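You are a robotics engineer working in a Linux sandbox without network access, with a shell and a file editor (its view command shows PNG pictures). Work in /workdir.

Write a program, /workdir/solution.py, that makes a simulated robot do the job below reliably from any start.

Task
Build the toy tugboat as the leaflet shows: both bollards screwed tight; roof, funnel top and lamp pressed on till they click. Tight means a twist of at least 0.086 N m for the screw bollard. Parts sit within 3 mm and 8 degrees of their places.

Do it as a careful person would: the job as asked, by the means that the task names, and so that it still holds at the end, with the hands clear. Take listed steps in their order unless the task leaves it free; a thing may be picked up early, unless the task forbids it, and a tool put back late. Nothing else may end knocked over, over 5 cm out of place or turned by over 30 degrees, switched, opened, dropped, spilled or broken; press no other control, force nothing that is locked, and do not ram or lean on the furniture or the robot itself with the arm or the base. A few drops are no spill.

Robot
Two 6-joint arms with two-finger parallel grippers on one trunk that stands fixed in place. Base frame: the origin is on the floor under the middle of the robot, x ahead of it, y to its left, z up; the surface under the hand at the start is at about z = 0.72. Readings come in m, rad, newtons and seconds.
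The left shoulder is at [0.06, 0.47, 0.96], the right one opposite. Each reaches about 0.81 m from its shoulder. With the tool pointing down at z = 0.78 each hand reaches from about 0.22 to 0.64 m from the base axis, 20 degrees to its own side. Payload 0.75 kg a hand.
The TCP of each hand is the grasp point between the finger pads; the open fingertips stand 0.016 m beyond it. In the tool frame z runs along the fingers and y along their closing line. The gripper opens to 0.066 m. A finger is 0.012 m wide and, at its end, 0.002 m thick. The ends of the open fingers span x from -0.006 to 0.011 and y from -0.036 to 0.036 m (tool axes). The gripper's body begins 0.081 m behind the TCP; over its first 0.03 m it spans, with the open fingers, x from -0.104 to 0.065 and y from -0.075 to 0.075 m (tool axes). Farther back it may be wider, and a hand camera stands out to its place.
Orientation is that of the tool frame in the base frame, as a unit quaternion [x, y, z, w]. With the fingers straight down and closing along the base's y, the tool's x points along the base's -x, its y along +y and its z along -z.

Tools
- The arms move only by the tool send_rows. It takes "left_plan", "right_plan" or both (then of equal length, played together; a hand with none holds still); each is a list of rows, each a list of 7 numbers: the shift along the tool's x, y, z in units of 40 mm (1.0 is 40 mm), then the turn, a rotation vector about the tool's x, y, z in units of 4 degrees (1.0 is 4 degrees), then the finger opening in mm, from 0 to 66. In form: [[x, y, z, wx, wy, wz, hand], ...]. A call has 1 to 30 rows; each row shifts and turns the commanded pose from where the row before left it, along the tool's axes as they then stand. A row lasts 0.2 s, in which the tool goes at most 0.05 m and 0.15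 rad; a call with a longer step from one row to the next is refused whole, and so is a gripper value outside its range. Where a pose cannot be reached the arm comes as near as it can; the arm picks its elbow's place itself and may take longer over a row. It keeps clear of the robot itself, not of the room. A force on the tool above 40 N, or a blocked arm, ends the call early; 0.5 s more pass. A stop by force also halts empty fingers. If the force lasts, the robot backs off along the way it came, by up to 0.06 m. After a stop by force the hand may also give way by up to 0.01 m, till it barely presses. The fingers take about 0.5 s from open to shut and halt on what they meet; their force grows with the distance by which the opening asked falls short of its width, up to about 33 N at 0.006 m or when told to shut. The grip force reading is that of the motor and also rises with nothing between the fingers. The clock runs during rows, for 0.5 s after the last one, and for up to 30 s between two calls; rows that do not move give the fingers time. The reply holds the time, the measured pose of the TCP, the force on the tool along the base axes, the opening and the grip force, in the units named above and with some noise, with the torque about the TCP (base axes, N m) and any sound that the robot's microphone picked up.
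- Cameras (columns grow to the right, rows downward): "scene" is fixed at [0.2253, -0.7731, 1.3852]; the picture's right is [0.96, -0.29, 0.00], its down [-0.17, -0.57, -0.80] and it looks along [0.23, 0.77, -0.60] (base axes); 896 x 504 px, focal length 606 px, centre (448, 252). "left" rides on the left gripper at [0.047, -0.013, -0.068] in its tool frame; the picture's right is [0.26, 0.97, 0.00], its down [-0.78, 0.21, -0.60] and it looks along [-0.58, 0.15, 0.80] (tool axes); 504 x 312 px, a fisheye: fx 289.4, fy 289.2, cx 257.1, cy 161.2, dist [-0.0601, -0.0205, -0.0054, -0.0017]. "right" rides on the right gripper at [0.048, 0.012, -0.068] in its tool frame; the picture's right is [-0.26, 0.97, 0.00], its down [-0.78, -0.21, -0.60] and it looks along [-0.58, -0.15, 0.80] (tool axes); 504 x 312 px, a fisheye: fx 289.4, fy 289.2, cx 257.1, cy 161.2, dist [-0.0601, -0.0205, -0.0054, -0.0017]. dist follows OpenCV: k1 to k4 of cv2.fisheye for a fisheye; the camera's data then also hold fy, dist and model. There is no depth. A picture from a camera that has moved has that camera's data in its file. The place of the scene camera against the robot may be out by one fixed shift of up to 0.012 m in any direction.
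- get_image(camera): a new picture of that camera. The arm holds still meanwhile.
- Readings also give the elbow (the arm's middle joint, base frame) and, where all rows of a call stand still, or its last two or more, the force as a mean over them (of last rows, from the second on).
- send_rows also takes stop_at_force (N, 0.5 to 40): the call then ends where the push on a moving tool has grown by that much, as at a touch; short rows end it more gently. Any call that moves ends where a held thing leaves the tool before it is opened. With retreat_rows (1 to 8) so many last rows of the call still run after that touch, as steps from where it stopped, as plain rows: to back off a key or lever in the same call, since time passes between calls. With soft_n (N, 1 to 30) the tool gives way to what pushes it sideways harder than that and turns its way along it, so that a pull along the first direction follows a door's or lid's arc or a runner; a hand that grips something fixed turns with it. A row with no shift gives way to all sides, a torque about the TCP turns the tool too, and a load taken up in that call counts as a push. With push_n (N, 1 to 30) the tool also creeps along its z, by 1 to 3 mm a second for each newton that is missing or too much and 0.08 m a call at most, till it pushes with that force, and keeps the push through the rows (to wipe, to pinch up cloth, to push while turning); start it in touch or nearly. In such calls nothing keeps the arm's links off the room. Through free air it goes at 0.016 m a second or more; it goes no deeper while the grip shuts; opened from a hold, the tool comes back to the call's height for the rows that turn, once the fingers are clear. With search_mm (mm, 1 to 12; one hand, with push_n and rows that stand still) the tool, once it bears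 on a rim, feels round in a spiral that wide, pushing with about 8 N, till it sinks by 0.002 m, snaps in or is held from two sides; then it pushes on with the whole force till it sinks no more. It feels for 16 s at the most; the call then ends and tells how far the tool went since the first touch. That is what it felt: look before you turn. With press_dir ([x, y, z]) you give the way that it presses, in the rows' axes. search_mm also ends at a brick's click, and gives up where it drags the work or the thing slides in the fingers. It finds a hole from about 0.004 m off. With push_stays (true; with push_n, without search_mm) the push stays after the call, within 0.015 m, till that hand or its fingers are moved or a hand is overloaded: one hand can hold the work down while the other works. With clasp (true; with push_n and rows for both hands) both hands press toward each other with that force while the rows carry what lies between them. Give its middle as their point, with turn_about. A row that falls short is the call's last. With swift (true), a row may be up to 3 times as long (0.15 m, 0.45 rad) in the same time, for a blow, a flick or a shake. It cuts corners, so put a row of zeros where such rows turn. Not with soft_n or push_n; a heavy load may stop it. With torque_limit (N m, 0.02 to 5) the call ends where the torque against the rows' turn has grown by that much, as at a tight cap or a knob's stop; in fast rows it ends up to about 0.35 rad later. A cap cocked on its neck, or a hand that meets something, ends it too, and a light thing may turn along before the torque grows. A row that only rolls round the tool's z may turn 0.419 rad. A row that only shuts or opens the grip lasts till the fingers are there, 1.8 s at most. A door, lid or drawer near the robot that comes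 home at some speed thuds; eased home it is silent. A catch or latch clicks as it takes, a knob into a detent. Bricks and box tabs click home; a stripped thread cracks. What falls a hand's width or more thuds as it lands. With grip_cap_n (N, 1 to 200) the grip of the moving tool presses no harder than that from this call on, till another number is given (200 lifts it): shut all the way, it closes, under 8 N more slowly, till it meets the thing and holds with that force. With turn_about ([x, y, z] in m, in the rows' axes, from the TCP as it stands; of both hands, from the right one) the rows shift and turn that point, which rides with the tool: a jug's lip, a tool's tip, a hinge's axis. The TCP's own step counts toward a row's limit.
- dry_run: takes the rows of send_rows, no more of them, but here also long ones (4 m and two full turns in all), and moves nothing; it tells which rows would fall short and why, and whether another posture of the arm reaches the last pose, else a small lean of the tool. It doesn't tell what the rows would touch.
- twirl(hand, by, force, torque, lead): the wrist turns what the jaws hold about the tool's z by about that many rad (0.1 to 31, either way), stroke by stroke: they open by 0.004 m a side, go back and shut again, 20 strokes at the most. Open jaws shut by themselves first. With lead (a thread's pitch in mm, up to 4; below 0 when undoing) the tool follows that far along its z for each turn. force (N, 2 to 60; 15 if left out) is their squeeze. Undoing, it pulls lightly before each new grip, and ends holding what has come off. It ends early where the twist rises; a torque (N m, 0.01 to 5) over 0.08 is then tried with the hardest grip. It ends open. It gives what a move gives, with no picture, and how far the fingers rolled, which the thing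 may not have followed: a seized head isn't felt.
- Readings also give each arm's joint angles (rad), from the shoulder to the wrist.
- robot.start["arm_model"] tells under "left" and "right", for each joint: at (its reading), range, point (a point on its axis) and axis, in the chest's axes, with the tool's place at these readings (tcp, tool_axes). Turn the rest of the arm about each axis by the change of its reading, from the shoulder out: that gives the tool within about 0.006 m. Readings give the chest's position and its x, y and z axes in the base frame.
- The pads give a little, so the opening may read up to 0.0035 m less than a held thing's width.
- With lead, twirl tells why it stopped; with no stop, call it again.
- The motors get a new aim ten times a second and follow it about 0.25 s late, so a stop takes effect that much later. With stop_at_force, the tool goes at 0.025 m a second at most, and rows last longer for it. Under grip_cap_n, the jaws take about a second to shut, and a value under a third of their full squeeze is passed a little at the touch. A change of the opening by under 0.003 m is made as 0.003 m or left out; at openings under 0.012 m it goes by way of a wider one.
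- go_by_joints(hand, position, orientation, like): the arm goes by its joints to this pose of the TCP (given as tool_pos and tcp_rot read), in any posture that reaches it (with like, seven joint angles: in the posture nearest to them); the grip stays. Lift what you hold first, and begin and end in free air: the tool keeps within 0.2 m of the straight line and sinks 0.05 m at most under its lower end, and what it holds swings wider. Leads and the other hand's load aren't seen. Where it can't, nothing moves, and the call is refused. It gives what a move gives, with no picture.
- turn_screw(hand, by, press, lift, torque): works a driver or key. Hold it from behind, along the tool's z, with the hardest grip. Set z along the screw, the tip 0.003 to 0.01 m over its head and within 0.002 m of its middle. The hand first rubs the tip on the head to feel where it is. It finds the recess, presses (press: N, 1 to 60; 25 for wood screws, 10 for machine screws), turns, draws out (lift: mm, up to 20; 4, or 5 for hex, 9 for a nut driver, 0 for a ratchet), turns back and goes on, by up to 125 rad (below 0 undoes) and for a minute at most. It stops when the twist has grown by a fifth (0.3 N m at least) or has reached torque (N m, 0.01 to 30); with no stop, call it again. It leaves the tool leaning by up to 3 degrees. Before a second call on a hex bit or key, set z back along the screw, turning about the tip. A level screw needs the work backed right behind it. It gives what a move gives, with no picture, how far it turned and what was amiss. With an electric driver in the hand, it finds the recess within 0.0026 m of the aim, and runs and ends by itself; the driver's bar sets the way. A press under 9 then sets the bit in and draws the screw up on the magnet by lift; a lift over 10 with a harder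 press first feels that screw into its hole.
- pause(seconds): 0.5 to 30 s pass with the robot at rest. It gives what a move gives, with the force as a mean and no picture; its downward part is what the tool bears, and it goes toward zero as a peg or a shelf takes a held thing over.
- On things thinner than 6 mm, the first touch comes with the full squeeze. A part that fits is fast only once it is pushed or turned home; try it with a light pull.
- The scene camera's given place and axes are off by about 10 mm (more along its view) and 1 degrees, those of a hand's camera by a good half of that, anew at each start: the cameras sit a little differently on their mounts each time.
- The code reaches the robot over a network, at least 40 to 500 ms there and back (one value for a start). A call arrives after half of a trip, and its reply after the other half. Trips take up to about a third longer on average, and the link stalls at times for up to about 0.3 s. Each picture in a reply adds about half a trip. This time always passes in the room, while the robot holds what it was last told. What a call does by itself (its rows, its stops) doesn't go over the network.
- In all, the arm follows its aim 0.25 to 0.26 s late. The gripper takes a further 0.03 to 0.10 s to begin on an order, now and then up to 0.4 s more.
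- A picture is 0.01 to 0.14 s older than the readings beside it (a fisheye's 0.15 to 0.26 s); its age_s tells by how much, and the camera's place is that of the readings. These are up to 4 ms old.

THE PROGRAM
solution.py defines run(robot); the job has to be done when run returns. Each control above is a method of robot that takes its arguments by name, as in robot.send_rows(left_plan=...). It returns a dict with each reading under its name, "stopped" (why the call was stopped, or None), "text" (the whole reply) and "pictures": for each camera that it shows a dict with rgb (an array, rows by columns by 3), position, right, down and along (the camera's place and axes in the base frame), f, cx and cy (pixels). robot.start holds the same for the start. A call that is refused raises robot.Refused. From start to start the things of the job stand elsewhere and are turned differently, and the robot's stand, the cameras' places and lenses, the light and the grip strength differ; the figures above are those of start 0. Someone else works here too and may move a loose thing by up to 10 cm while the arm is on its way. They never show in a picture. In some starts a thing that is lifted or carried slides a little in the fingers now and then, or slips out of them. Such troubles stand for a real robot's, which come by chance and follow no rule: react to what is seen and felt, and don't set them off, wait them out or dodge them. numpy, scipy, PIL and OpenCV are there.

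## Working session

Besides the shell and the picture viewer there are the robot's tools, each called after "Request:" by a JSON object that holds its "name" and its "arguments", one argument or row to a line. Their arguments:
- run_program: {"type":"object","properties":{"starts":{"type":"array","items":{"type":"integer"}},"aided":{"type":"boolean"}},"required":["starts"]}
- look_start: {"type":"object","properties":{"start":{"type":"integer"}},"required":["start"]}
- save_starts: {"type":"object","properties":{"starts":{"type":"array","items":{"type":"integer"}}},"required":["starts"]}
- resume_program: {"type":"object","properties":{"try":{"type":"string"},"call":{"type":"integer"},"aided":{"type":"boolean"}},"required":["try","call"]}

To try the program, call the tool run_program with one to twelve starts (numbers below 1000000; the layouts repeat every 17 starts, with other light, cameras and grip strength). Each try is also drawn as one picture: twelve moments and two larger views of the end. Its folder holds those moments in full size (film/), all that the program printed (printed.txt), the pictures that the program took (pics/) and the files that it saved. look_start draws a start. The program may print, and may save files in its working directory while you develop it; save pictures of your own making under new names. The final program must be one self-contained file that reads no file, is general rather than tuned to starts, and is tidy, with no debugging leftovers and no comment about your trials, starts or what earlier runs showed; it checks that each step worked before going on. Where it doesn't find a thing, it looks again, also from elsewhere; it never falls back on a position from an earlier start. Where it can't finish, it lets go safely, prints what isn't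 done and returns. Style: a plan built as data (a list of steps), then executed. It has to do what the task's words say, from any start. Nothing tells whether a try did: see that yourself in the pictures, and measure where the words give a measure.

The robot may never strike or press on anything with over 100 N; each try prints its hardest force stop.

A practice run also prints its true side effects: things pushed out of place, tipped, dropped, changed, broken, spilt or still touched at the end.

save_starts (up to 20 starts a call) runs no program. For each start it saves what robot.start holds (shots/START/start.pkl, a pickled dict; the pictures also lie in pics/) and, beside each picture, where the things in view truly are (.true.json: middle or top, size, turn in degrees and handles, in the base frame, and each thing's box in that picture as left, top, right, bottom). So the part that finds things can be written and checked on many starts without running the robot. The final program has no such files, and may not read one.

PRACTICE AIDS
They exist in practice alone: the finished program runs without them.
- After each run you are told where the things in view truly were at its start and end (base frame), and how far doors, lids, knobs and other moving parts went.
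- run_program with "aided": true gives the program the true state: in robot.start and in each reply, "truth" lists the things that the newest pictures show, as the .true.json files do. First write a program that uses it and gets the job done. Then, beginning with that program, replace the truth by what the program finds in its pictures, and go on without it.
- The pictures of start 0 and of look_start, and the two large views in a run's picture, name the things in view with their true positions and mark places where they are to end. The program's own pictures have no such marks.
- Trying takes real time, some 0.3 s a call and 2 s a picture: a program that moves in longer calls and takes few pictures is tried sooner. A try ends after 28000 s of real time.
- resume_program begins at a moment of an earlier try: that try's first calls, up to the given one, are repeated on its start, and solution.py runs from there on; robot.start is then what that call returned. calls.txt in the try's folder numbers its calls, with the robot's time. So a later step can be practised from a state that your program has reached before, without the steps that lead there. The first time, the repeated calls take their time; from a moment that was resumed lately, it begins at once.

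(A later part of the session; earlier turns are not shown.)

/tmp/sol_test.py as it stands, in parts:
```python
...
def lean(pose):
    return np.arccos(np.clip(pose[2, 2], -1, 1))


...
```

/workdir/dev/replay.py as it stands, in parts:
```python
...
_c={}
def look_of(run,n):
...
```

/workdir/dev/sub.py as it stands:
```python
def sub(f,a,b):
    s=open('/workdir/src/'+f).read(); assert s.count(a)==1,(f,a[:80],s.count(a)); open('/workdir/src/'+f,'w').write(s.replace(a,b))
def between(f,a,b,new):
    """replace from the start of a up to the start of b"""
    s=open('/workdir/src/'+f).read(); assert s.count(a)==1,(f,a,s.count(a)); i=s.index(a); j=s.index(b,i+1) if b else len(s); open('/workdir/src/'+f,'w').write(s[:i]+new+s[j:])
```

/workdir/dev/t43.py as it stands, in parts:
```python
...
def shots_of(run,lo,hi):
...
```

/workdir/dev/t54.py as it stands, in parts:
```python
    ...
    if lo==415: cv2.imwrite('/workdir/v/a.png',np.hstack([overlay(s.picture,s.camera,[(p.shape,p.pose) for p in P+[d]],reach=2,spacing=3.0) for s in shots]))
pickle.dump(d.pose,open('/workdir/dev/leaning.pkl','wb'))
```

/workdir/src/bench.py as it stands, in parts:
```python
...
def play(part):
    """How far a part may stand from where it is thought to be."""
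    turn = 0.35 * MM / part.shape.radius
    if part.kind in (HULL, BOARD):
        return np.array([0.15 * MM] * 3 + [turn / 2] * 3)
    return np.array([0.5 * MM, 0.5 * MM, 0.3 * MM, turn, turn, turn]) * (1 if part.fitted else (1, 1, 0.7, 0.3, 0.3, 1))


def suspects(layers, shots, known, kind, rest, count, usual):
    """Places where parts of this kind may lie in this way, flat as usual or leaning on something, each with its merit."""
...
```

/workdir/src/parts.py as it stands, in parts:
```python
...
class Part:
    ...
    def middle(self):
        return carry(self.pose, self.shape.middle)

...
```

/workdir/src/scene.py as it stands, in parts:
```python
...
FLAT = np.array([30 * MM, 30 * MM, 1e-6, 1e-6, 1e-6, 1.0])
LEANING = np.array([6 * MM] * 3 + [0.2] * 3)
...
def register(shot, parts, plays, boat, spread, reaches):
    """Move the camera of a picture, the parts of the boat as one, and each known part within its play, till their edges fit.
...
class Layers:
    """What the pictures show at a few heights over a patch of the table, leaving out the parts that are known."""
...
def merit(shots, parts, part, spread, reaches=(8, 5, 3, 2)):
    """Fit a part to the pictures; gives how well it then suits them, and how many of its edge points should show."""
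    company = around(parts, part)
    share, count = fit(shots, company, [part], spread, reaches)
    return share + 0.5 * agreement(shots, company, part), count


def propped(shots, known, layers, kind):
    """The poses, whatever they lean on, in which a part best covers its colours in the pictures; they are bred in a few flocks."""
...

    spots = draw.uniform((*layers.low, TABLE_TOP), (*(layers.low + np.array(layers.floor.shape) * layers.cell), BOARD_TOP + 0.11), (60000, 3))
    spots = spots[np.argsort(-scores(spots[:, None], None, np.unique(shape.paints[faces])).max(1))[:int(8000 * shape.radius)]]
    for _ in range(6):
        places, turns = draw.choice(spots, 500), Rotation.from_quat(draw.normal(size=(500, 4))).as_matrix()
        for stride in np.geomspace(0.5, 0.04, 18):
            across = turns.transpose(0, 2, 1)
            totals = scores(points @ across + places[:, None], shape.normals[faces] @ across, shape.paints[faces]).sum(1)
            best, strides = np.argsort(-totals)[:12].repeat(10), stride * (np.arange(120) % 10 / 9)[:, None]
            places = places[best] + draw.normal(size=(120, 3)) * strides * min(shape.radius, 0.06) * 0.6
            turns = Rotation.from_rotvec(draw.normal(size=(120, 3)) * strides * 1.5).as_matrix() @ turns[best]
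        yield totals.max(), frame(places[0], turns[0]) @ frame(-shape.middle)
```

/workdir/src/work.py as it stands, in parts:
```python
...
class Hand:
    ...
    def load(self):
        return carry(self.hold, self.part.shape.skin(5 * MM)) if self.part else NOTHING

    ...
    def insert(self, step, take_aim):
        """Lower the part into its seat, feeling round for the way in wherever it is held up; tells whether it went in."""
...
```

```bash
cd /workdir; python3 - <<'EOF'
import sys; sys.path.insert(0,'/workdir/dev')
from sub import *
sub('scene.py','''            best, strides = np''','''            totals -= 500 * (len(kind.rests) == 1) * (turns[:, 2, 2] < 0.3)
            best, strides = np''')
EOF
grep -c "  seek" runs/03[0-3]*/log.txt runs/029*/log.txt | grep -v ":0"
cat > dev/t57.py <<'EOF'
"""all recorded seeks: candidates of both searches against the truth"""
from t43 import *
import re,replay
NAMES={'deck':'toy tug deck','cabin':'toy tug cabin','mast':'toy mast','barrel':'toy barrel','bollard':'screw bollard','roof':'wheelhouse roof'}
def seeks(run):
    for line in open(f'/workdir/runs/{run}/log.txt'):
        m=re.match(r'\s*(\d+)\s+seek \[(.*?)\] \[(.*?)\] (.*)',line)
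        if m and len(m[4].split())>1: yield int(m[1]),np.array(m[2].split(),float)/1000,m[3].split(','),len(m[4].split())
def scene_of(run,hi,k):
    look_of(run,hi); R,G=replay._c[run]; ks=[x for x in sorted(G) if x<=hi][-k:]
    shots,_=shots_of(run,ks[0],hi)
    o=pickle.load(open(f'/workdir/runs/{run}/o{hi:04d}.pkl','rb')); P=[Part(KINDS[k],p) for k,p in o['parts']]
    for p in P: p.fitted=p.kind in(HULL,BOARD) or p.middle[2]>0.775
    first=[p.pose.copy() for p in P]
    for s in shots:
        register(s,P,{p:play(p) for p in P},[p for p in P if p.fitted and p.kind is not BOARD],DRIFT,(8,4,2))
        for p,f in zip(P,first): p.pose=f.copy()
    return shots,P,[x for r in R if r[0] in ks for x in r[3].get('truth',[])]
if __name__=='__main__':
  for run in sys.argv[1:]:
    for j,(n,c,kinds,k) in enumerate(seeks(run)):
        if run in('032_start4','033_start37') and j%4: continue
        shots,P,truth=scene_of(run,n,k); Ly=Layers(shots,P,c[:2]-0.15,c[:2]+0.15,2*MM)
        for name in dict.fromkeys(kinds):
            kind=KINDS[name]; T=[np.array(x['centre']) for x in truth if x['name']==NAMES.get(name,name)]
            def tell(w,cnt,d): return f"{w:.2f}/{cnt} {np.degrees(lean(d.pose)):.0f}d {min([np.linalg.norm(t-d.middle)*1000 for t in T] or [-1]):.0f}mm"
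            old=sorted([s for r in range(len(kind.rests)) for s in suspects(Ly,shots,P,kind,r,1,False)],key=lambda s:-s[0])[:2] if kind is not DECK_PLATE else []
            new=[]
            for sc,pose in sorted(propped(shots,P,Ly,kind),key=lambda x:-x[0])[:4]:
                d=Part(kind,pose); w,cnt=merit(shots,P,d,LEANING*(3,3,3,1,1,1) if kind is DECK_PLATE else LEANING,(14,10,6,3,2)); new.append((w,f'{sc:.0f}:'+tell(w,cnt,d)))
            print(run[:3],run[9:],n,name,'OLD',' | '.join(tell(w,merit(shots,P,d,FLAT*1e-3,(2,))[1],d) for w,d in old),'NEW',' | '.join(x[1] for x in sorted(new)[::-1][:2]),flush=True)
EOF
cd dev; (OMP_NUM_THREADS=1 python3 t57.py 032_start10 032_start11 032_start4 033_start36 033_start37 033_start38 033_start39 > /tmp/a.txt 2>&1 & OMP_NUM_THREADS=1 python3 t57.py 033_start40 033_start46 033_start49 033_start50 > /tmp/b.txt 2>&1; wait); cat /tmp/a.txt /tmp/b.txt
```

```text
runs/031_start10/log.txt:233
runs/031_start11/log.txt:57
runs/031_start2/log.txt:1
runs/031_start4/log.txt:1
runs/031_start5/log.txt:77
runs/031_start8/log.txt:5
runs/032_start10/log.txt:2
runs/032_start11/log.txt:5
runs/032_start4/log.txt:53
runs/033_start36/log.txt:2
runs/033_start37/log.txt:24
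runs/033_start38/log.txt:2
runs/033_start39/log.txt:2
runs/033_start40/log.txt:8
runs/033_start43/log.txt:2
runs/033_start46/log.txt:10
runs/033_start49/log.txt:4
runs/033_start50/log.txt:3
runs/029_start0/log.txt:1
runs/029_start12/log.txt:49
runs/029_start13/log.txt:3
runs/029_start14/log.txt:2
runs/029_start15/log.txt:4
runs/029_start16/log.txt:50
runs/029_start6/log.txt:27
runs/029_start7/log.txt:1
032 10 105 ballast weight OLD 1.36/278 0d 5mm | 1.00/190 89d 5mm NEW 141:1.37/273 179d 5mm | 141:1.36/273 179d 5mm
032 10 132 ballast weight OLD 1.31/286 0d 4mm | 0.92/193 92d 8mm NEW 107:1.32/289 179d 5mm | 108:1.32/289 179d 5mm
032 11 105 ballast weight OLD 1.31/315 0d 1mm | 0.94/202 87d 5mm NEW 146:1.30/315 179d 1mm | 143:1.30/314 179d 1mm
032 11 164 ballast weight OLD 1.23/178 90d 1mm | 0.81/194 17d 2mm NEW 42:1.25/146 95d 2mm | 42:1.20/165 93d 1mm
032 11 164 barrel OLD 1.33/261 90d 1mm | 1.01/188 10d 3mm NEW 131:1.34/257 90d 1mm | 131:1.34/262 90d 1mm
032 11 276 bollard OLD 0.87/166 61d 1mm | 0.82/210 90d 1mm NEW 178:0.82/283 160d 3mm | 176:0.81/293 161d 2mm
032 11 285 bollard OLD 1.21/237 90d 1mm | 0.76/193 61d 1mm NEW 173:0.72/381 171d 2mm | 171:0.72/366 169d 2mm
032 11 313 bollard OLD 1.14/216 90d 88mm | 0.79/172 61d 87mm NEW 162:0.74/280 155d 87mm | 163:0.73/305 160d 87mm
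032 4 89 cabin OLD 1.27/1028 0d 3mm | 0.50/729 111d 14mm NEW 82:1.30/993 0d 3mm | 81:1.30/995 0d 3mm
032 4 176 ballast weight OLD 0.42/42 0d 163mm | 0.42/46 92d 316mm NEW 58:0.94/122 137d 7mm | 60:0.92/121 43d 7mm
032 4 246 ballast weight OLD 0.50/65 13d 250mm | 0.42/113 0d 278mm NEW 12:0.91/56 40d 4mm | 14:0.48/18 134d 14mm
032 4 284 ballast weight OLD 0.35/186 90d 267mm | 0.34/163 90d 310mm NEW 0:0.00/0 88d 198mm | 0:0.00/0 48d 198mm
032 4 324 ballast weight OLD 0.53/149 90d 254mm | 0.52/69 8d 274mm NEW 0:0.65/6 31d 346mm | 0:0.07/0 100d 360mm
032 4 414 deck OLD  NEW 126:1.31/1626 34d 3mm | 125:0.85/1810 33d 10mm
032 4 456 deck OLD  NEW 184:1.33/2555 33d 3mm | 183:1.33/2551 33d 3mm
032 4 500 deck OLD  NEW 58:0.72/932 32d 27mm | 55:0.57/825 26d 72mm
032 4 540 deck OLD  NEW 5:0.98/62 60d 105mm | 5:0.64/140 63d 136mm
032 4 585 deck OLD  NEW 206:1.39/1952 33d 2mm | 205:1.39/1951 33d 2mm
032 4 627 deck OLD  NEW 5:0.89/10 73d 153mm | 4:0.57/14 61d 184mm
032 4 670 deck OLD  NEW 177:1.33/2564 33d 3mm | 184:1.33/2565 33d 3mm
032 4 714 deck OLD  NEW 60:1.22/864 33d 2mm | 57:0.82/919 33d 21mm
032 4 754 deck OLD  NEW 6:0.99/58 64d 106mm | 5:0.79/66 55d 104mm
033 36 87 life ring OLD 0.91/292 3d 6mm | 0.41/191 90d 14mm NEW 106:1.07/296 177d 6mm | 106:1.06/294 177d 6mm
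033 36 168 deck OLD  NEW 109:0.87/1670 25d 13mm | 110:0.87/1618 25d 5mm
033 37 665 cabin OLD 0.58/345 90d 289mm | 0.58/688 0d 299mm NEW 8:0.47/407 93d 68mm | 0:0.44/5 102d 305mm
033 37 708 cabin OLD 0.55/1081 0d 421mm | 0.51/947 0d 451mm NEW 0:0.00/0 91d 467mm | 0:0.00/0 66d 461mm
033 37 744 cabin OLD 0.55/173 90d 273mm | 0.54/1493 0d 445mm NEW 0:0.40/27 133d 289mm | 0:0.24/20 67d 304mm
033 37 782 cabin OLD 0.55/452 90d 301mm | 0.53/366 90d 233mm NEW 15:0.52/844 51d 62mm | 15:0.46/860 75d 65mm
033 37 820 cabin OLD 0.47/868 90d 622mm | 0.45/176 90d 490mm NEW 4:0.25/215 122d 784mm | 4:0.19/348 118d 788mm
033 37 859 cabin OLD 0.59/952 0d 182mm | 0.57/1331 0d 274mm NEW 0:0.42/20 145d 301mm | 0:0.15/89 144d 286mm
033 38 147 deck OLD  NEW 235:1.32/1892 0d 2mm | 235:1.32/1891 0d 2mm
033 38 602 life ring OLD 0.92/189 0d 3mm | 0.57/172 113d 13mm NEW 83:1.11/196 179d 3mm | 84:1.10/195 178d 3mm
033 39 108 ballast weight OLD 1.27/277 0d 1mm | 0.93/194 92d 6mm NEW 112:1.27/279 179d 1mm | 112:1.26/279 179d 1mm
033 39 540 barrel OLD 1.19/293 0d 0mm | 1.15/290 0d 0mm NEW 127:1.19/287 180d 1mm | 127:1.18/279 180d 1mm
033 40 105 red funnel ring OLD 1.25/314 0d 2mm | 0.72/212 68d 2mm NEW 186:1.25/311 178d 2mm | 185:1.25/311 178d 2mm
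033 40 133 red funnel ring OLD 1.25/325 0d 2mm | 0.79/234 117d 2mm NEW 196:1.29/307 178d 2mm | 192:1.28/316 2d 2mm
033 40 161 red funnel ring OLD 1.38/338 0d 2mm | 0.78/228 59d 1mm NEW 196:1.38/345 1d 2mm | 199:1.38/338 179d 2mm
033 40 189 funnel top OLD 1.33/357 0d -1mm | 1.31/261 180d -1mm NEW 184:1.30/235 179d -1mm | 181:1.30/254 179d -1mm
033 40 217 funnel top OLD 1.26/353 0d -1mm | 1.24/250 180d -1mm NEW 179:1.21/202 180d -1mm | 179:1.20/198 180d -1mm
033 40 241 funnel top OLD 1.29/356 0d -1mm | 1.28/261 180d -1mm NEW 179:1.25/228 179d -1mm | 180:1.24/228 179d -1mm
033 40 266 funnel top OLD 1.25/353 0d -1mm | 1.19/251 180d -1mm NEW 172:0.93/154 113d -1mm | 181:0.91/214 171d -1mm
033 40 336 deck OLD  NEW 224:1.30/2194 0d 2mm | 221:1.30/2191 0d 2mm
033 46 107 funnel top OLD 1.25/342 0d -1mm | 1.17/247 180d -1mm NEW 187:1.03/185 171d -1mm | 187:1.02/187 171d -1mm
033 46 129 funnel top OLD 1.24/342 0d -1mm | 1.20/245 180d -1mm NEW 183:1.24/344 1d -1mm | 187:0.99/183 171d -1mm
033 46 152 funnel top OLD 1.20/234 90d -1mm | 0.79/259 180d -1mm NEW 158:1.28/238 89d -1mm | 156:1.26/238 89d -1mm
033 46 177 funnel top OLD 1.01/202 87d -1mm | 0.63/106 90d -1mm NEW 150:1.19/202 88d -1mm | 148:1.17/201 88d -1mm
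033 46 206 funnel top OLD 1.24/220 180d -1mm | 1.01/321 0d -1mm NEW 166:1.27/198 179d -1mm | 168:1.27/198 179d -1mm
033 46 231 funnel top OLD 1.33/264 180d -1mm | 1.11/364 0d -1mm NEW 178:1.33/264 179d -1mm | 172:1.33/264 179d -1mm
033 46 337 deck OLD  NEW 135:1.33/1883 29d 8mm | 135:1.33/1882 29d 8mm
033 46 868 barrel OLD 1.26/300 0d 7mm | 1.25/300 0d 7mm NEW 131:1.25/306 179d 7mm | 129:1.24/307 179d 7mm
033 46 1063 cabin OLD 0.63/456 0d 249mm | 0.61/565 115d 235mm NEW 152:1.33/1443 35d 8mm | 152:1.33/1443 35d 8mm
033 46 1073 cabin OLD 0.92/517 123d 320mm | 0.84/1030 21d 278mm NEW 20:0.81/234 97d 81mm | 21:0.60/229 97d 79mm
033 49 109 red funnel ring OLD 1.19/340 0d 5mm | 0.80/236 64d 5mm NEW 201:1.24/340 178d 6mm | 201:1.24/341 178d 5mm
033 49 136 red funnel ring OLD 1.25/331 0d 6mm | 0.83/220 118d 5mm NEW 198:1.23/326 180d 6mm | 198:1.23/329 180d 6mm
033 49 184 paddle wheel OLD 1.24/1012 0d 5mm | 0.57/980 62d 9mm NEW 176:1.23/1015 135d 6mm | 176:1.23/1006 45d 6mm
033 49 184 ballast weight OLD 1.21/206 90d 6mm | 0.78/210 18d 6mm NEW 62:1.19/192 94d 5mm | 60:1.18/203 87d 6mm
033 49 290 deck OLD  NEW 106:1.34/1563 22d 5mm | 108:1.34/1560 22d 5mm
033 50 101 red funnel ring OLD 1.31/334 0d 1mm | 1.16/334 1d 1mm NEW 205:1.31/330 179d 1mm | 204:1.31/331 179d 1mm
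033 50 127 red funnel ring OLD 1.36/329 0d 1mm | 1.26/280 1d 2mm NEW 208:1.41/273 179d 2mm | 208:1.41/272 179d 2mm
033 50 357 bollard OLD 1.24/328 180d 144mm | 1.09/205 2d 146mm NEW 176:1.24/328 178d 144mm | 175:1.23/320 178d 144mm
```

```bash
cd /workdir && ls && wc -l src/*.py && cat src/scene.py
```

```text
build.py
dev
m.sh
mont.py
pics
runs
shots
solution.py
src
src_bak_027
src_bak_028
src_bak_029
src_bak_031
src_bak_032
start0
v
   295 src/arm.py
   252 src/bench.py
   258 src/geo.py
   180 src/job.py
   214 src/parts.py
   266 src/plan.py
   366 src/scene.py
   162 src/space.py
    37 src/steps.py
   174 src/vis.py
   416 src/work.py
  2620 total
from space import *
# ---------------------------------------------------------------- what the cameras tell

FLAT = np.array([30 * MM, 30 * MM, 1e-6, 1e-6, 1e-6, 1.0])
LEANING = np.array([6 * MM] * 3 + [0.2] * 3)
SLACK = np.array([0.35 * MM] * 3 + [0.002] * 3)
IN_CRADLE = np.array([1 * MM, 1 * MM, 1e-6, 1e-6, 1e-6, 0.008])
ARM_SPREAD = np.array([0.01] * 3 + [0.03] * 3 + [0.001] + [0.03] * 5)
KNUCKLES = {side: Shape().box((-32, 29), sorted((side * 9, side * 45)), (-81, -39), "finger").done() for side in (-1, 1)}


class Shot:
    """A picture with the joint angles at which it was taken."""

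    def __init__(self, arm, picture):
        self.arm, self.picture, self.joints, self.opening = arm, picture, arm.joints.copy(), arm.opening
        self.slack, self.masks = np.eye(4), None
        self.slack = inverse(self.camera) @ arm.trim @ self.camera
        board = picture.board_colour()
        arm.board_colour = arm.board_colour if board is None else board
        picture.sort_hues(arm.board_colour)

    @property
    def camera(self):
        return self.arm.base @ linkage(self.joints + self.arm.zero)[2] @ self.arm.mount @ self.slack

    def hand(self, shapes=FINGERS):
        tool = self.camera @ inverse(self.arm.mount)
        return [(shape, tool @ frame((0, side * self.opening / 2, 0))) for side, shape in shapes.items()]

    def sketch(self, bodies):
        """The distance and the hue of the bodies at every third pixel."""
        cells = np.stack(np.meshgrid(*(np.arange(1, size, 3) for size in self.picture.size)), -1)
        depth, _, _, hue = render(self.camera, bodies, self.picture.rays(cells.reshape(-1, 2)))
        return depth.reshape(cells.shape[:2]), hue.reshape(cells.shape[:2])

    def guard(self, held=False):
        """The pixels that the hand may cover; a held part is seen up to the very fingers."""
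        if self.masks is None:
            masks = [np.isfinite(self.sketch(self.hand(shapes))[0]).repeat(3, 0).repeat(3, 1) for shapes in (KNUCKLES, FINGERS)]
            self.masks = [cv2.dilate(mask.astype(np.uint8), np.ones((9, 9))) > 0 for mask in (masks[0] | masks[1], masks[0])]
        return self.masks[held]

    def shows(self, point):
        seen = carry(inverse(self.camera), point)
        pixel = self.picture.project(seen)
        return seen[2] > 0 and self.picture.holds(pixel, 8) and not self.guard()[int(pixel[1]), int(pixel[0])]

    def edges(self, parts, wanted, reach, spacing=3.0, held=False):
        bodies = [(part.shape, part.pose) for part in parts] + self.hand()
        found = expected_edges(self.picture, self.camera, bodies, [parts.index(part) for part in wanted], spacing, self.guard(held))
        return [(part, match_edges(self.picture, edges, reach)) for part, edges in zip(wanted, found) if len(edges.depth)]


def in_frame(terms, pose, target):
    """Turn derivatives by a motion in the frame `pose` into those by a motion in the frame `target`."""
    local = inverse(target) @ pose
    shift = terms[:, :3] @ local[:3, :3].T
    return np.hstack([shift, terms[:, 3:] @ local[:3, :3].T + cross(local[:3, 3], shift)])


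def find_mount(arm, shots):
    """Work out how the camera sits on the hand from the outlines of the fingers."""
    shifts = (np.array(list(np.ndindex(15, 15, 19))) - (7, 7, 9)) * (2, 2, 2.5) * MM
    score, arm.mount = np.zeros(len(shifts)), arm.nominal_mount

    def outlines(shot):
        fingers = [(shape, frame((0, side * shot.opening / 2, 0))) for side, shape in FINGERS.items()]
        found = expected_edges(shot.picture, arm.mount, fingers, (0, 1), 3.0)
        return [(inverse(arm.mount) @ pose, edges.only(edges.border)) for (_, pose), edges in zip(fingers, found)]

    for shot in shots:
        grey = np.log(shot.picture.soft.max(2) + 5)
        bright = cv2.GaussianBlur(np.clip(grey, *np.percentile(grey, (20, 50))), (0, 0), 1.5)
        for _, edges in outlines(shot):
            edges = edges.only((edges.points[:, 2] > -0.025) & (np.arange(len(edges.depth)) % 2 == 0))
            for way in (-1, 1):
                points = shot.picture.rays(edges.pixels + way * 6 * edges.normals) * edges.depth[:, None]
                cell = np.clip(shot.picture.project(points - shifts[:, None]).astype(int), 0, shot.picture.size - 1)
                score += way * bright[cell[..., 1], cell[..., 0]] @ np.sign(edges.step[:, 0])
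    arm.mount = arm.nominal_mount @ frame(shifts[score.argmax()])
    prior = np.diag(np.repeat([0.01, 0.015], 3) ** -2.0)
    for reach in (12, 8, 6, 4, 3, 2, 2):
        normal, pull, fits = prior.copy(), prior @ step_of(inverse(arm.nominal_mount) @ arm.mount), []
        for shot in shots:
            for local, edges in outlines(shot):
                miss, slope, weight = edge_terms(shot.picture, local, match_edges(shot.picture, edges, reach), max(0.6, 0.35 * reach))
                slope = -in_frame(slope, local, np.eye(4))
                normal, pull = normal + slope.T @ (slope * weight[:, None]), pull + slope.T @ (weight * miss)
                fits.extend((np.abs(miss) < 0.8) & (weight > 0))
        arm.mount = arm.mount @ nudge(-np.linalg.solve(normal, pull))
    return np.mean(fits)


def calibrate(shots, parts, loose, reaches):
    """Adjust the arms, the pictures and the loose parts together till the parts' edges fit all pictures."""
    arms = list(dict.fromkeys(shot.arm for shot in shots))
    places, size = {}, 0
    for thing, count in [(arm, 12) for arm in arms] + [(thing, 6) for thing in shots + loose]:
        places[thing], size = np.arange(size, size + count), size + count
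    for reach in reaches:
        found = [(shot, part, edges) for shot in shots for part, edges in shot.edges(parts, parts, reach, 4.0 + reach / 4)]
        for scale in (max(0.8, 0.6 * reach), max(0.6, 0.3 * reach)):
            spread, pull = np.zeros(size), np.zeros(size)
            for arm in arms:
                spread[places[arm]], pull[places[arm]] = ARM_SPREAD, np.append(step_of(inverse(arm.shoulder) @ arm.base), arm.zero)
            for shot in shots:
                spread[places[shot]], pull[places[shot]] = SLACK * max(1, reach / 6), step_of(shot.slack)
            for part in loose:
                spread[places[part]] = FLAT * (0.2, 0.2, 1, 1, 1, 0.2)
            normal, pull, chains, fits = np.diag(spread ** -2), pull / spread ** 2, {}, {shot: [0] for shot in shots}
            for shot in shots:
                axes, pivots, _ = linkage(shot.joints + shot.arm.zero)
                joints = np.hstack([cross(pivots, axes), axes])
                chains[shot] = shot.camera, np.vstack([np.eye(6), joints]).T
            for shot, part, edges in found:
                camera, chain = chains[shot]
                miss, slope, weight = edge_terms(shot.picture, inverse(camera) @ part.pose, edges, scale)
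                terms = [-in_frame(slope, part.pose, shot.arm.base) @ chain, -in_frame(slope, part.pose, camera)]
                index = [places[shot.arm], places[shot]]
                if part in loose:
                    terms.append(in_frame(slope, part.pose, frame(part.pose[:3, 3])))
                    index.append(places[part])
                terms, index, weight = np.hstack(terms), np.concatenate(index), weight / max(1, reach / 3) ** 2
                normal[np.ix_(index, index)] += terms.T @ (terms * weight[:, None])
                pull[index] += terms.T @ (weight * miss)
                fits[shot].extend((np.abs(miss) < 0.8) & (weight > 0))
            step = -np.linalg.solve(normal, pull)
            for arm in arms:
                arm.base, arm.zero = arm.base @ nudge(step[places[arm][:6]]), arm.zero + step[places[arm][6:]]
            for shot in shots:
                shot.slack = shot.slack @ nudge(step[places[shot]])
            for part in loose:
                part.pose = frame(part.pose[:3, 3] + step[places[part][:3]], rot_of(step[places[part][3:]]) @ part.pose[:3, :3])
    return np.array([np.mean(fits[shot]) for shot in shots])


def fit(shots, parts, moving, spread, reaches, about=None, held=False):
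    """Move some parts as one body till their edges fit the pictures; gives the share of edges that do, and their number."""
    about = frame(moving[0].middle) if about is None else about
    first, total, fits = [part.pose for part in moving], np.zeros(6), []
    for reach in reaches:
        found = [(shot, shot.camera, part, edges) for shot in shots for part, edges in shot.edges(parts, moving, reach, 2.0, held)]
        for scale in (max(0.8, 0.6 * reach), max(0.7, 0.4 * reach), max(0.6, 0.25 * reach)):
            normal, pull, fits = np.diag(spread ** -2.0), total / spread ** 2, []
            doubt = max(1, reach / 2) * max(1, sum(len(entry[3].depth) for entry in found) / 300)
            for shot, camera, part, edges in found:
                miss, slope, weight = edge_terms(shot.picture, inverse(camera) @ part.pose, edges, scale)
                slope, weight = in_frame(slope, part.pose, shifted(about, about[:3, :3] @ total[:3])), weight / doubt
                normal, pull = normal + slope.T @ (slope * weight[:, None]), pull + slope.T @ (weight * miss)
                fits.extend((np.abs(miss) < 0.9) & (weight > 0))
            total = total - np.linalg.solve(normal, pull)
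            for part, pose in zip(moving, first):
                part.pose = about @ nudge(total) @ inverse(about) @ pose
    for part, pose in zip(moving, first):
        if part.kind.repeats == ROUND:
            part.pose = part.pose @ frame(rot=rot_z(-step_of(inverse(pose) @ part.pose)[5]))
    return np.sum(fits) / (len(fits) + 5), len(fits)


def register(shot, parts, plays, boat, spread, reaches):
    """Move the camera of a picture, the parts of the boat as one, and each known part within its play, till their edges fit.

    Gives for each part that shows the share of its edges that fit and their number, and the motion of the boat."""
    known, slack, keel = list(plays), shot.slack, frame(boat[0].middle)
    first, middles = [part.pose for part in known], [frame(part.middle) for part in known]
    spreads = np.concatenate([spread, IN_CRADLE, *plays.values()])
    total, shares = np.zeros(len(spreads)), {}
    for reach in reaches:
        found, shares = shot.edges(parts, known, reach, 2.0), {}
        for scale in (max(0.8, 0.6 * reach), max(0.7, 0.4 * reach), max(0.6, 0.25 * reach)):
            firm = spreads ** -2.0 * np.where(np.arange(len(spreads)) < 12, 1, max(1, reach / 3) ** 2)
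            normal, pull, camera = np.diag(firm), total * firm, shot.camera
            for part, edges in found:
                miss, slope, weight = edge_terms(shot.picture, inverse(camera) @ part.pose, edges, scale)
                terms = np.hstack([-in_frame(slope, part.pose, camera), in_frame(slope, part.pose, keel) * (part in boat),
                                   in_frame(slope, part.pose, frame(part.middle))])
                index = np.append(np.arange(12), np.arange(12, 18) + 6 * known.index(part))
                shares[part] = np.mean((np.abs(miss) < 0.9) & (weight > 0)), len(miss)
                weight = weight / max(1, reach / 2) / (1 + len(miss) / 150)
                normal[np.ix_(index, index)] += terms.T @ (terms * weight[:, None])
                pull[index] += terms.T @ (weight * miss)
            total = total - np.linalg.solve(normal, pull)
            shot.slack, motion = slack @ nudge(total[:6]), keel @ nudge(total[6:12]) @ inverse(keel)
            for part, pose, middle, step in zip(known, first, middles, total.reshape(-1, 6)[2:]):
                part.pose = (motion if part in boat else np.eye(4)) @ middle @ nudge(step) @ inverse(middle) @ pose
    return shares, motion


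def align(shot, parts):
    """Turn the camera of a picture till the colours of known parts roughly fall where they show."""
    _, hue = shot.sketch([(part.shape, part.pose) for part in parts])
    hue = np.where(cv2.dilate((hue >= 0).astype(np.uint8), np.ones((13, 13))) > 0, np.maximum(hue, HUE_OF["teal"]), -1)
    row, column = np.nonzero((hue >= 0) & ~shot.guard()[1::3, 1::3])
    row, column = (index[::len(index) // 1200 + 1] for index in (row, column))
    if len(row) < 200:
        return
    rays, best = shot.picture.rays(np.column_stack([column, row]) * 3 + 1), np.zeros(3)
    for step, count in ((0.03, 9), (0.01, 7)):
        turns = best + (np.array(list(np.ndindex(count, count, count))) - count // 2) * step
        pixels = shot.picture.project(rays @ Rotation.from_rotvec(turns).as_matrix())
        cell = np.clip(pixels.astype(int), 0, shot.picture.size - 1)
        odds = shot.picture.odds[cell[..., 1] // 2, cell[..., 0] // 2, hue[row, column]]
        seen = shot.picture.holds(pixels) & ~shot.guard()[cell[..., 1], cell[..., 0]]
        best = turns[((odds * seen).sum(1) / (seen.sum(1) + 30) - 300 * (turns ** 2).sum(1)).argmax()]
    shot.slack = shot.slack @ frame(rot=rot_of(best))


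class Layers:
    """What the pictures show at a few heights over a patch of the table, leaving out the parts that are known."""

    LEVELS = np.array([4, 11, 19, 32]) * MM
    patterns = {}

    def __init__(self, shots, parts, low, high, cell, floor=TABLE_TOP):
        self.low, self.cell = np.array(low), cell
        cells = tuple(((np.array(high) - low) / cell).astype(int))
        self.floor = height_map(parts, self.low, cells, cell, floor)
        flat = self.low + np.stack(np.meshgrid(*map(np.arange, cells), indexing="ij"), -1) * cell
        points = np.concatenate([np.dstack([flat, self.floor + level]).reshape(-1, 3) for level in self.LEVELS]).astype(np.float32)
        total, weight = np.zeros((len(points), len(HUES)), np.float32), np.zeros((len(points), 1), np.float32)
        for shot in shots:
            seen = carry(inverse(shot.camera).astype(np.float32), points)
            reach = np.linalg.norm(seen, axis=1)
            index = np.flatnonzero((seen[:, 2] > 0.55 * reach) & (reach < 0.55))
            pixels = shot.picture.project(seen[index])
            inside = shot.picture.holds(pixels)
            index, pixels = index[inside], pixels[inside]
            column, row = (pixels + 0.5).astype(int).T
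            depth, hue = shot.sketch([(part.shape, part.pose) for part in parts])
            known = cv2.dilate((hue[..., None] == np.arange(len(HUES))).astype(np.uint8), np.ones((3, 3)))
            known[..., HUE_OF["teal"]] = 0
            known[..., HUE_OF["steel"]] = known[..., HUE_OF["white"]] = known[..., HUE_OF["steel"]] | known[..., HUE_OF["white"]]
            share = ((depth[row // 3, column // 3] > reach[index]) & ~shot.guard()[row, column]) * (0.2 / reach[index]) ** 3
            total[index] += shot.picture.hues(pixels) * (1 - known[row // 3, column // 3]) * (share[:, None] / 255).astype(np.float32)
            weight[index, 0] += share
        self.odds = ((total @ ALIKE + 0.02 * 0.3) / (weight + 0.02)).reshape(len(self.LEVELS), *cells, -1)

    def pattern(self, kind, rest):
        """How a part shows in the layers when it is seen from all round: a zero-mean mask for each level and hue."""
        key = kind, rest, self.cell
        if key not in self.patterns:
            corners = carry(kind.rests[rest], kind.shape.vertices)
            middle = (corners.min(0) + corners.max(0)) / 2 * (1, 1, 0)
            pose, half = shifted(kind.rests[rest], -middle), int((np.hypot(*(corners - middle).T[:2]).max() + 0.01) / self.cell)
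            flat = (np.array(list(np.ndindex(2 * half + 1, 2 * half + 1))) - half) * self.cell
            masks = {}
            for k, height in enumerate(self.LEVELS[self.LEVELS < max(corners[:, 2].max() + MM, 0.005)]):
                points, shares = np.column_stack([flat, np.full(len(flat), height)]), np.zeros((len(flat), len(HUES)))
                for eye in [0.25 * UP] + [rot_z(turn * np.pi / 4) @ (0.13, 0, 0.22) for turn in range(8)]:
                    hue = render(frame(eye), [(kind.shape, pose)], unit(points - eye))[3]
                    shares += (hue[:, None] == np.arange(len(HUES))) / 9
                for hue in np.flatnonzero(shares.max(0) > 0.3):
                    mask = shares[:, hue].reshape(2 * half + 1, -1).astype(np.float32)
                    near = cv2.dilate((shares.sum(1) > 0.4).reshape(mask.shape).astype(np.uint8),
                                      cv2.getStructuringElement(cv2.MORPH_ELLIPSE, (2 * int(0.008 / self.cell) + 1,) * 2)) > 0
                    masks[k, hue] = (mask - mask[near].mean()) * near
            scale = sum((mask ** 2).sum() for mask in masks.values())
            self.patterns[key] = pose, {which: mask / scale for which, mask in masks.items()}, half
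        return self.patterns[key]

    def guesses(self, kind, rest, count):
        """The likeliest poses of a part that lies in a given way, with their scores."""
        pose, masks, half = self.pattern(kind, rest)
        on_end = abs(kind.rests[rest][2, 2]) > 0.9
        period = 360 // kind.repeats if on_end else 360
        yaws = np.arange(0, period, 15 if half * self.cell < 0.05 else 7.5 if half * self.cell < 0.1 else 5)
        best, which = np.full(self.floor.shape, -1, np.float32), np.zeros(self.floor.shape)
        for yaw in yaws:
            spin = cv2.getRotationMatrix2D((half, half), yaw, 1)
            score = sum(cv2.filter2D(self.odds[level, ..., hue], -1, cv2.warpAffine(mask, spin, mask.shape))
                        for (level, hue), mask in masks.items())
            which[score > best], best = yaw, np.maximum(best, score)
        best *= np.where(self.floor > TABLE_TOP + MM, 1, 0.7)
        found = []
        for _ in range(count):
            cell = np.unravel_index(best.argmax(), best.shape)
            around = tuple(slice(max(k - half // 2, 0), k + half // 2 + 1) for k in cell)
            place = (*(self.low + np.array(cell) * self.cell), np.percentile(self.floor[around], 60))
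            found.append((float(best[cell]), frame(place, rot_z(np.radians(which[cell]))) @ pose))
            best[around] = -1
        return found


def nearest(shots, point, count):
    return sorted((shot for shot in shots if shot.shows(point)), key=lambda shot: np.linalg.norm(shot.camera[:3, 3] - point))[:count]


def around(parts, part):
    """The parts that may hide or back a part, and the part itself."""
    return [other for other in parts if other is not part and
            np.linalg.norm(other.middle - part.middle) < other.shape.radius + part.shape.radius + 0.08] + [part]


def agreement(shots, parts, part):
    """How well the pictures show the part's colours where it should show."""
    odds, bodies = [], [(other.shape, other.pose) for other in parts]
    for shot in shots:
        corners = shot.picture.project(carry(inverse(shot.camera) @ part.pose, part.shape.vertices))
        low, high = np.maximum(corners.min(0), 0), np.minimum(corners.max(0), shot.picture.size - 1)
        pixels = low + np.array(list(np.ndindex(22, 22))) / 21 * np.maximum(high - low, 0)
        pixels = pixels[shot.picture.holds(pixels)]
        _, owner, _, hue = render(shot.camera, bodies + shot.hand(), shot.picture.rays(pixels))
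        mine = (owner == parts.index(part)) & (hue >= 0)
        shown = shot.picture.hues(pixels[mine]) @ ALIKE / 255
        odds.extend(shown[np.arange(mine.sum()), hue[mine]])
    return np.sum(odds) / (len(odds) + 10)


def swivelled(shots, part, pose):
    """A part's pose and, if the part can swivel, that pose turned till its outer end falls on its colour in the pictures."""
    if not part.kind.swivels:
        return [pose]
    points = part.shape.skin(2 * MM)
    points = points[points[:, 0] > part.shape.high[0] / 2]
    poses = [pose @ frame(rot=rot_z(angle)) for angle in np.radians(range(0, 360, 2))]
    shown = [sum(shot.picture.hues(shot.picture.project(carry(inverse(shot.camera) @ each, points)))[:, part.shape.paints[0]].mean()
                 for shot in shots) for each in poses]
    return [pose, poses[np.argmax(shown)]]


def merit(shots, parts, part, spread, reaches=(8, 5, 3, 2)):
    """Fit a part to the pictures; gives how well it then suits them, and how many of its edge points should show."""
    company = around(parts, part)
    share, count = fit(shots, company, [part], spread, reaches)
    return share + 0.5 * agreement(shots, company, part), count


def propped(shots, known, layers, kind):
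    """The poses, whatever they lean on, in which a part best covers its colours in the pictures; they are bred in a few flocks."""
    draw, shape, views = np.random.default_rng(0), kind.shape, []
    corners = shape.vertices[shape.quads]
    areas = np.linalg.norm(cross(corners[:, 2] - corners[:, 0], corners[:, 3] - corners[:, 1]), axis=1) * (shape.paints >= 0)
    faces = np.searchsorted(np.cumsum(areas), np.linspace(0, areas.sum(), 302)[1:-1])
    blend = np.einsum("pi,pj->pij", *(np.column_stack([share, 1 - share]) for share in draw.random((2, len(faces)))))
    points = np.einsum("pk,pkd->pd", blend.reshape(-1, 4), corners[faces][:, [0, 1, 3, 2]]) - shape.middle
    for shot in shots:
        depth, hue = shot.sketch([(part.shape, part.pose) for part in known])
        odds = shot.picture.hues(np.argwhere(depth > 0)[:, ::-1] * 3 + 1).reshape(*depth.shape, -1) @ ALIKE / 255
        due = np.where(np.isfinite(depth), hue, HUE_OF["white"])[..., None] == np.arange(len(HUES))
        gain = odds - (odds * cv2.dilate(due.astype(np.uint8), np.ones((3, 3)))).max(2, keepdims=True) - 0.1
        views.append((shot.picture, inverse(shot.camera), np.where(shot.guard()[1::3, 1::3], 0, depth + 4 * MM), gain))

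    def scores(placed, normals, paints):
        cell = np.clip(((placed[..., :2] - layers.low) / layers.cell).astype(int), 0, np.array(layers.floor.shape) - 1)
        total = -1.0 * (placed[..., 2] < layers.floor[cell[..., 0], cell[..., 1]] - 4 * MM)
        for picture, view, depth, gain in views:
            seen = carry(view, placed)
            pixels, reach = picture.project(seen), np.linalg.norm(seen, axis=-1)
            column, row = np.moveaxis(np.clip(pixels, 0, picture.size - 1).astype(int) // 3, -1, 0)
            facing = 1 if normals is None else np.maximum(-(normals @ view[:3, :3].T * seen).sum(-1) / reach, 0)
            total = total + gain[row, column, paints] * facing * (picture.holds(pixels) & (reach < depth[row, column]))
        return total

    spots = draw.uniform((*layers.low, TABLE_TOP), (*(layers.low + np.array(layers.floor.shape) * layers.cell), BOARD_TOP + 0.11), (60000, 3))
    spots = spots[np.argsort(-scores(spots[:, None], None, np.unique(shape.paints[faces])).max(1))[:int(8000 * shape.radius)]]
    for _ in range(6):
        places, turns = draw.choice(spots, 500), Rotation.from_quat(draw.normal(size=(500, 4))).as_matrix()
        for stride in np.geomspace(0.5, 0.04, 18):
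            across = turns.transpose(0, 2, 1)
            totals = scores(points @ across + places[:, None], shape.normals[faces] @ across, shape.paints[faces]).sum(1)
            totals -= 500 * (len(kind.rests) == 1) * (turns[:, 2, 2] < 0.3)
            best, strides = np.argsort(-totals)[:12].repeat(10), stride * (np.arange(120) % 10 / 9)[:, None]
            places = places[best] + draw.normal(size=(120, 3)) * strides * min(shape.radius, 0.06) * 0.6
            turns = Rotation.from_rotvec(draw.normal(size=(120, 3)) * strides * 1.5).as_matrix() @ turns[best]
        yield totals.max(), frame(places[0], turns[0]) @ frame(-shape.middle)
```

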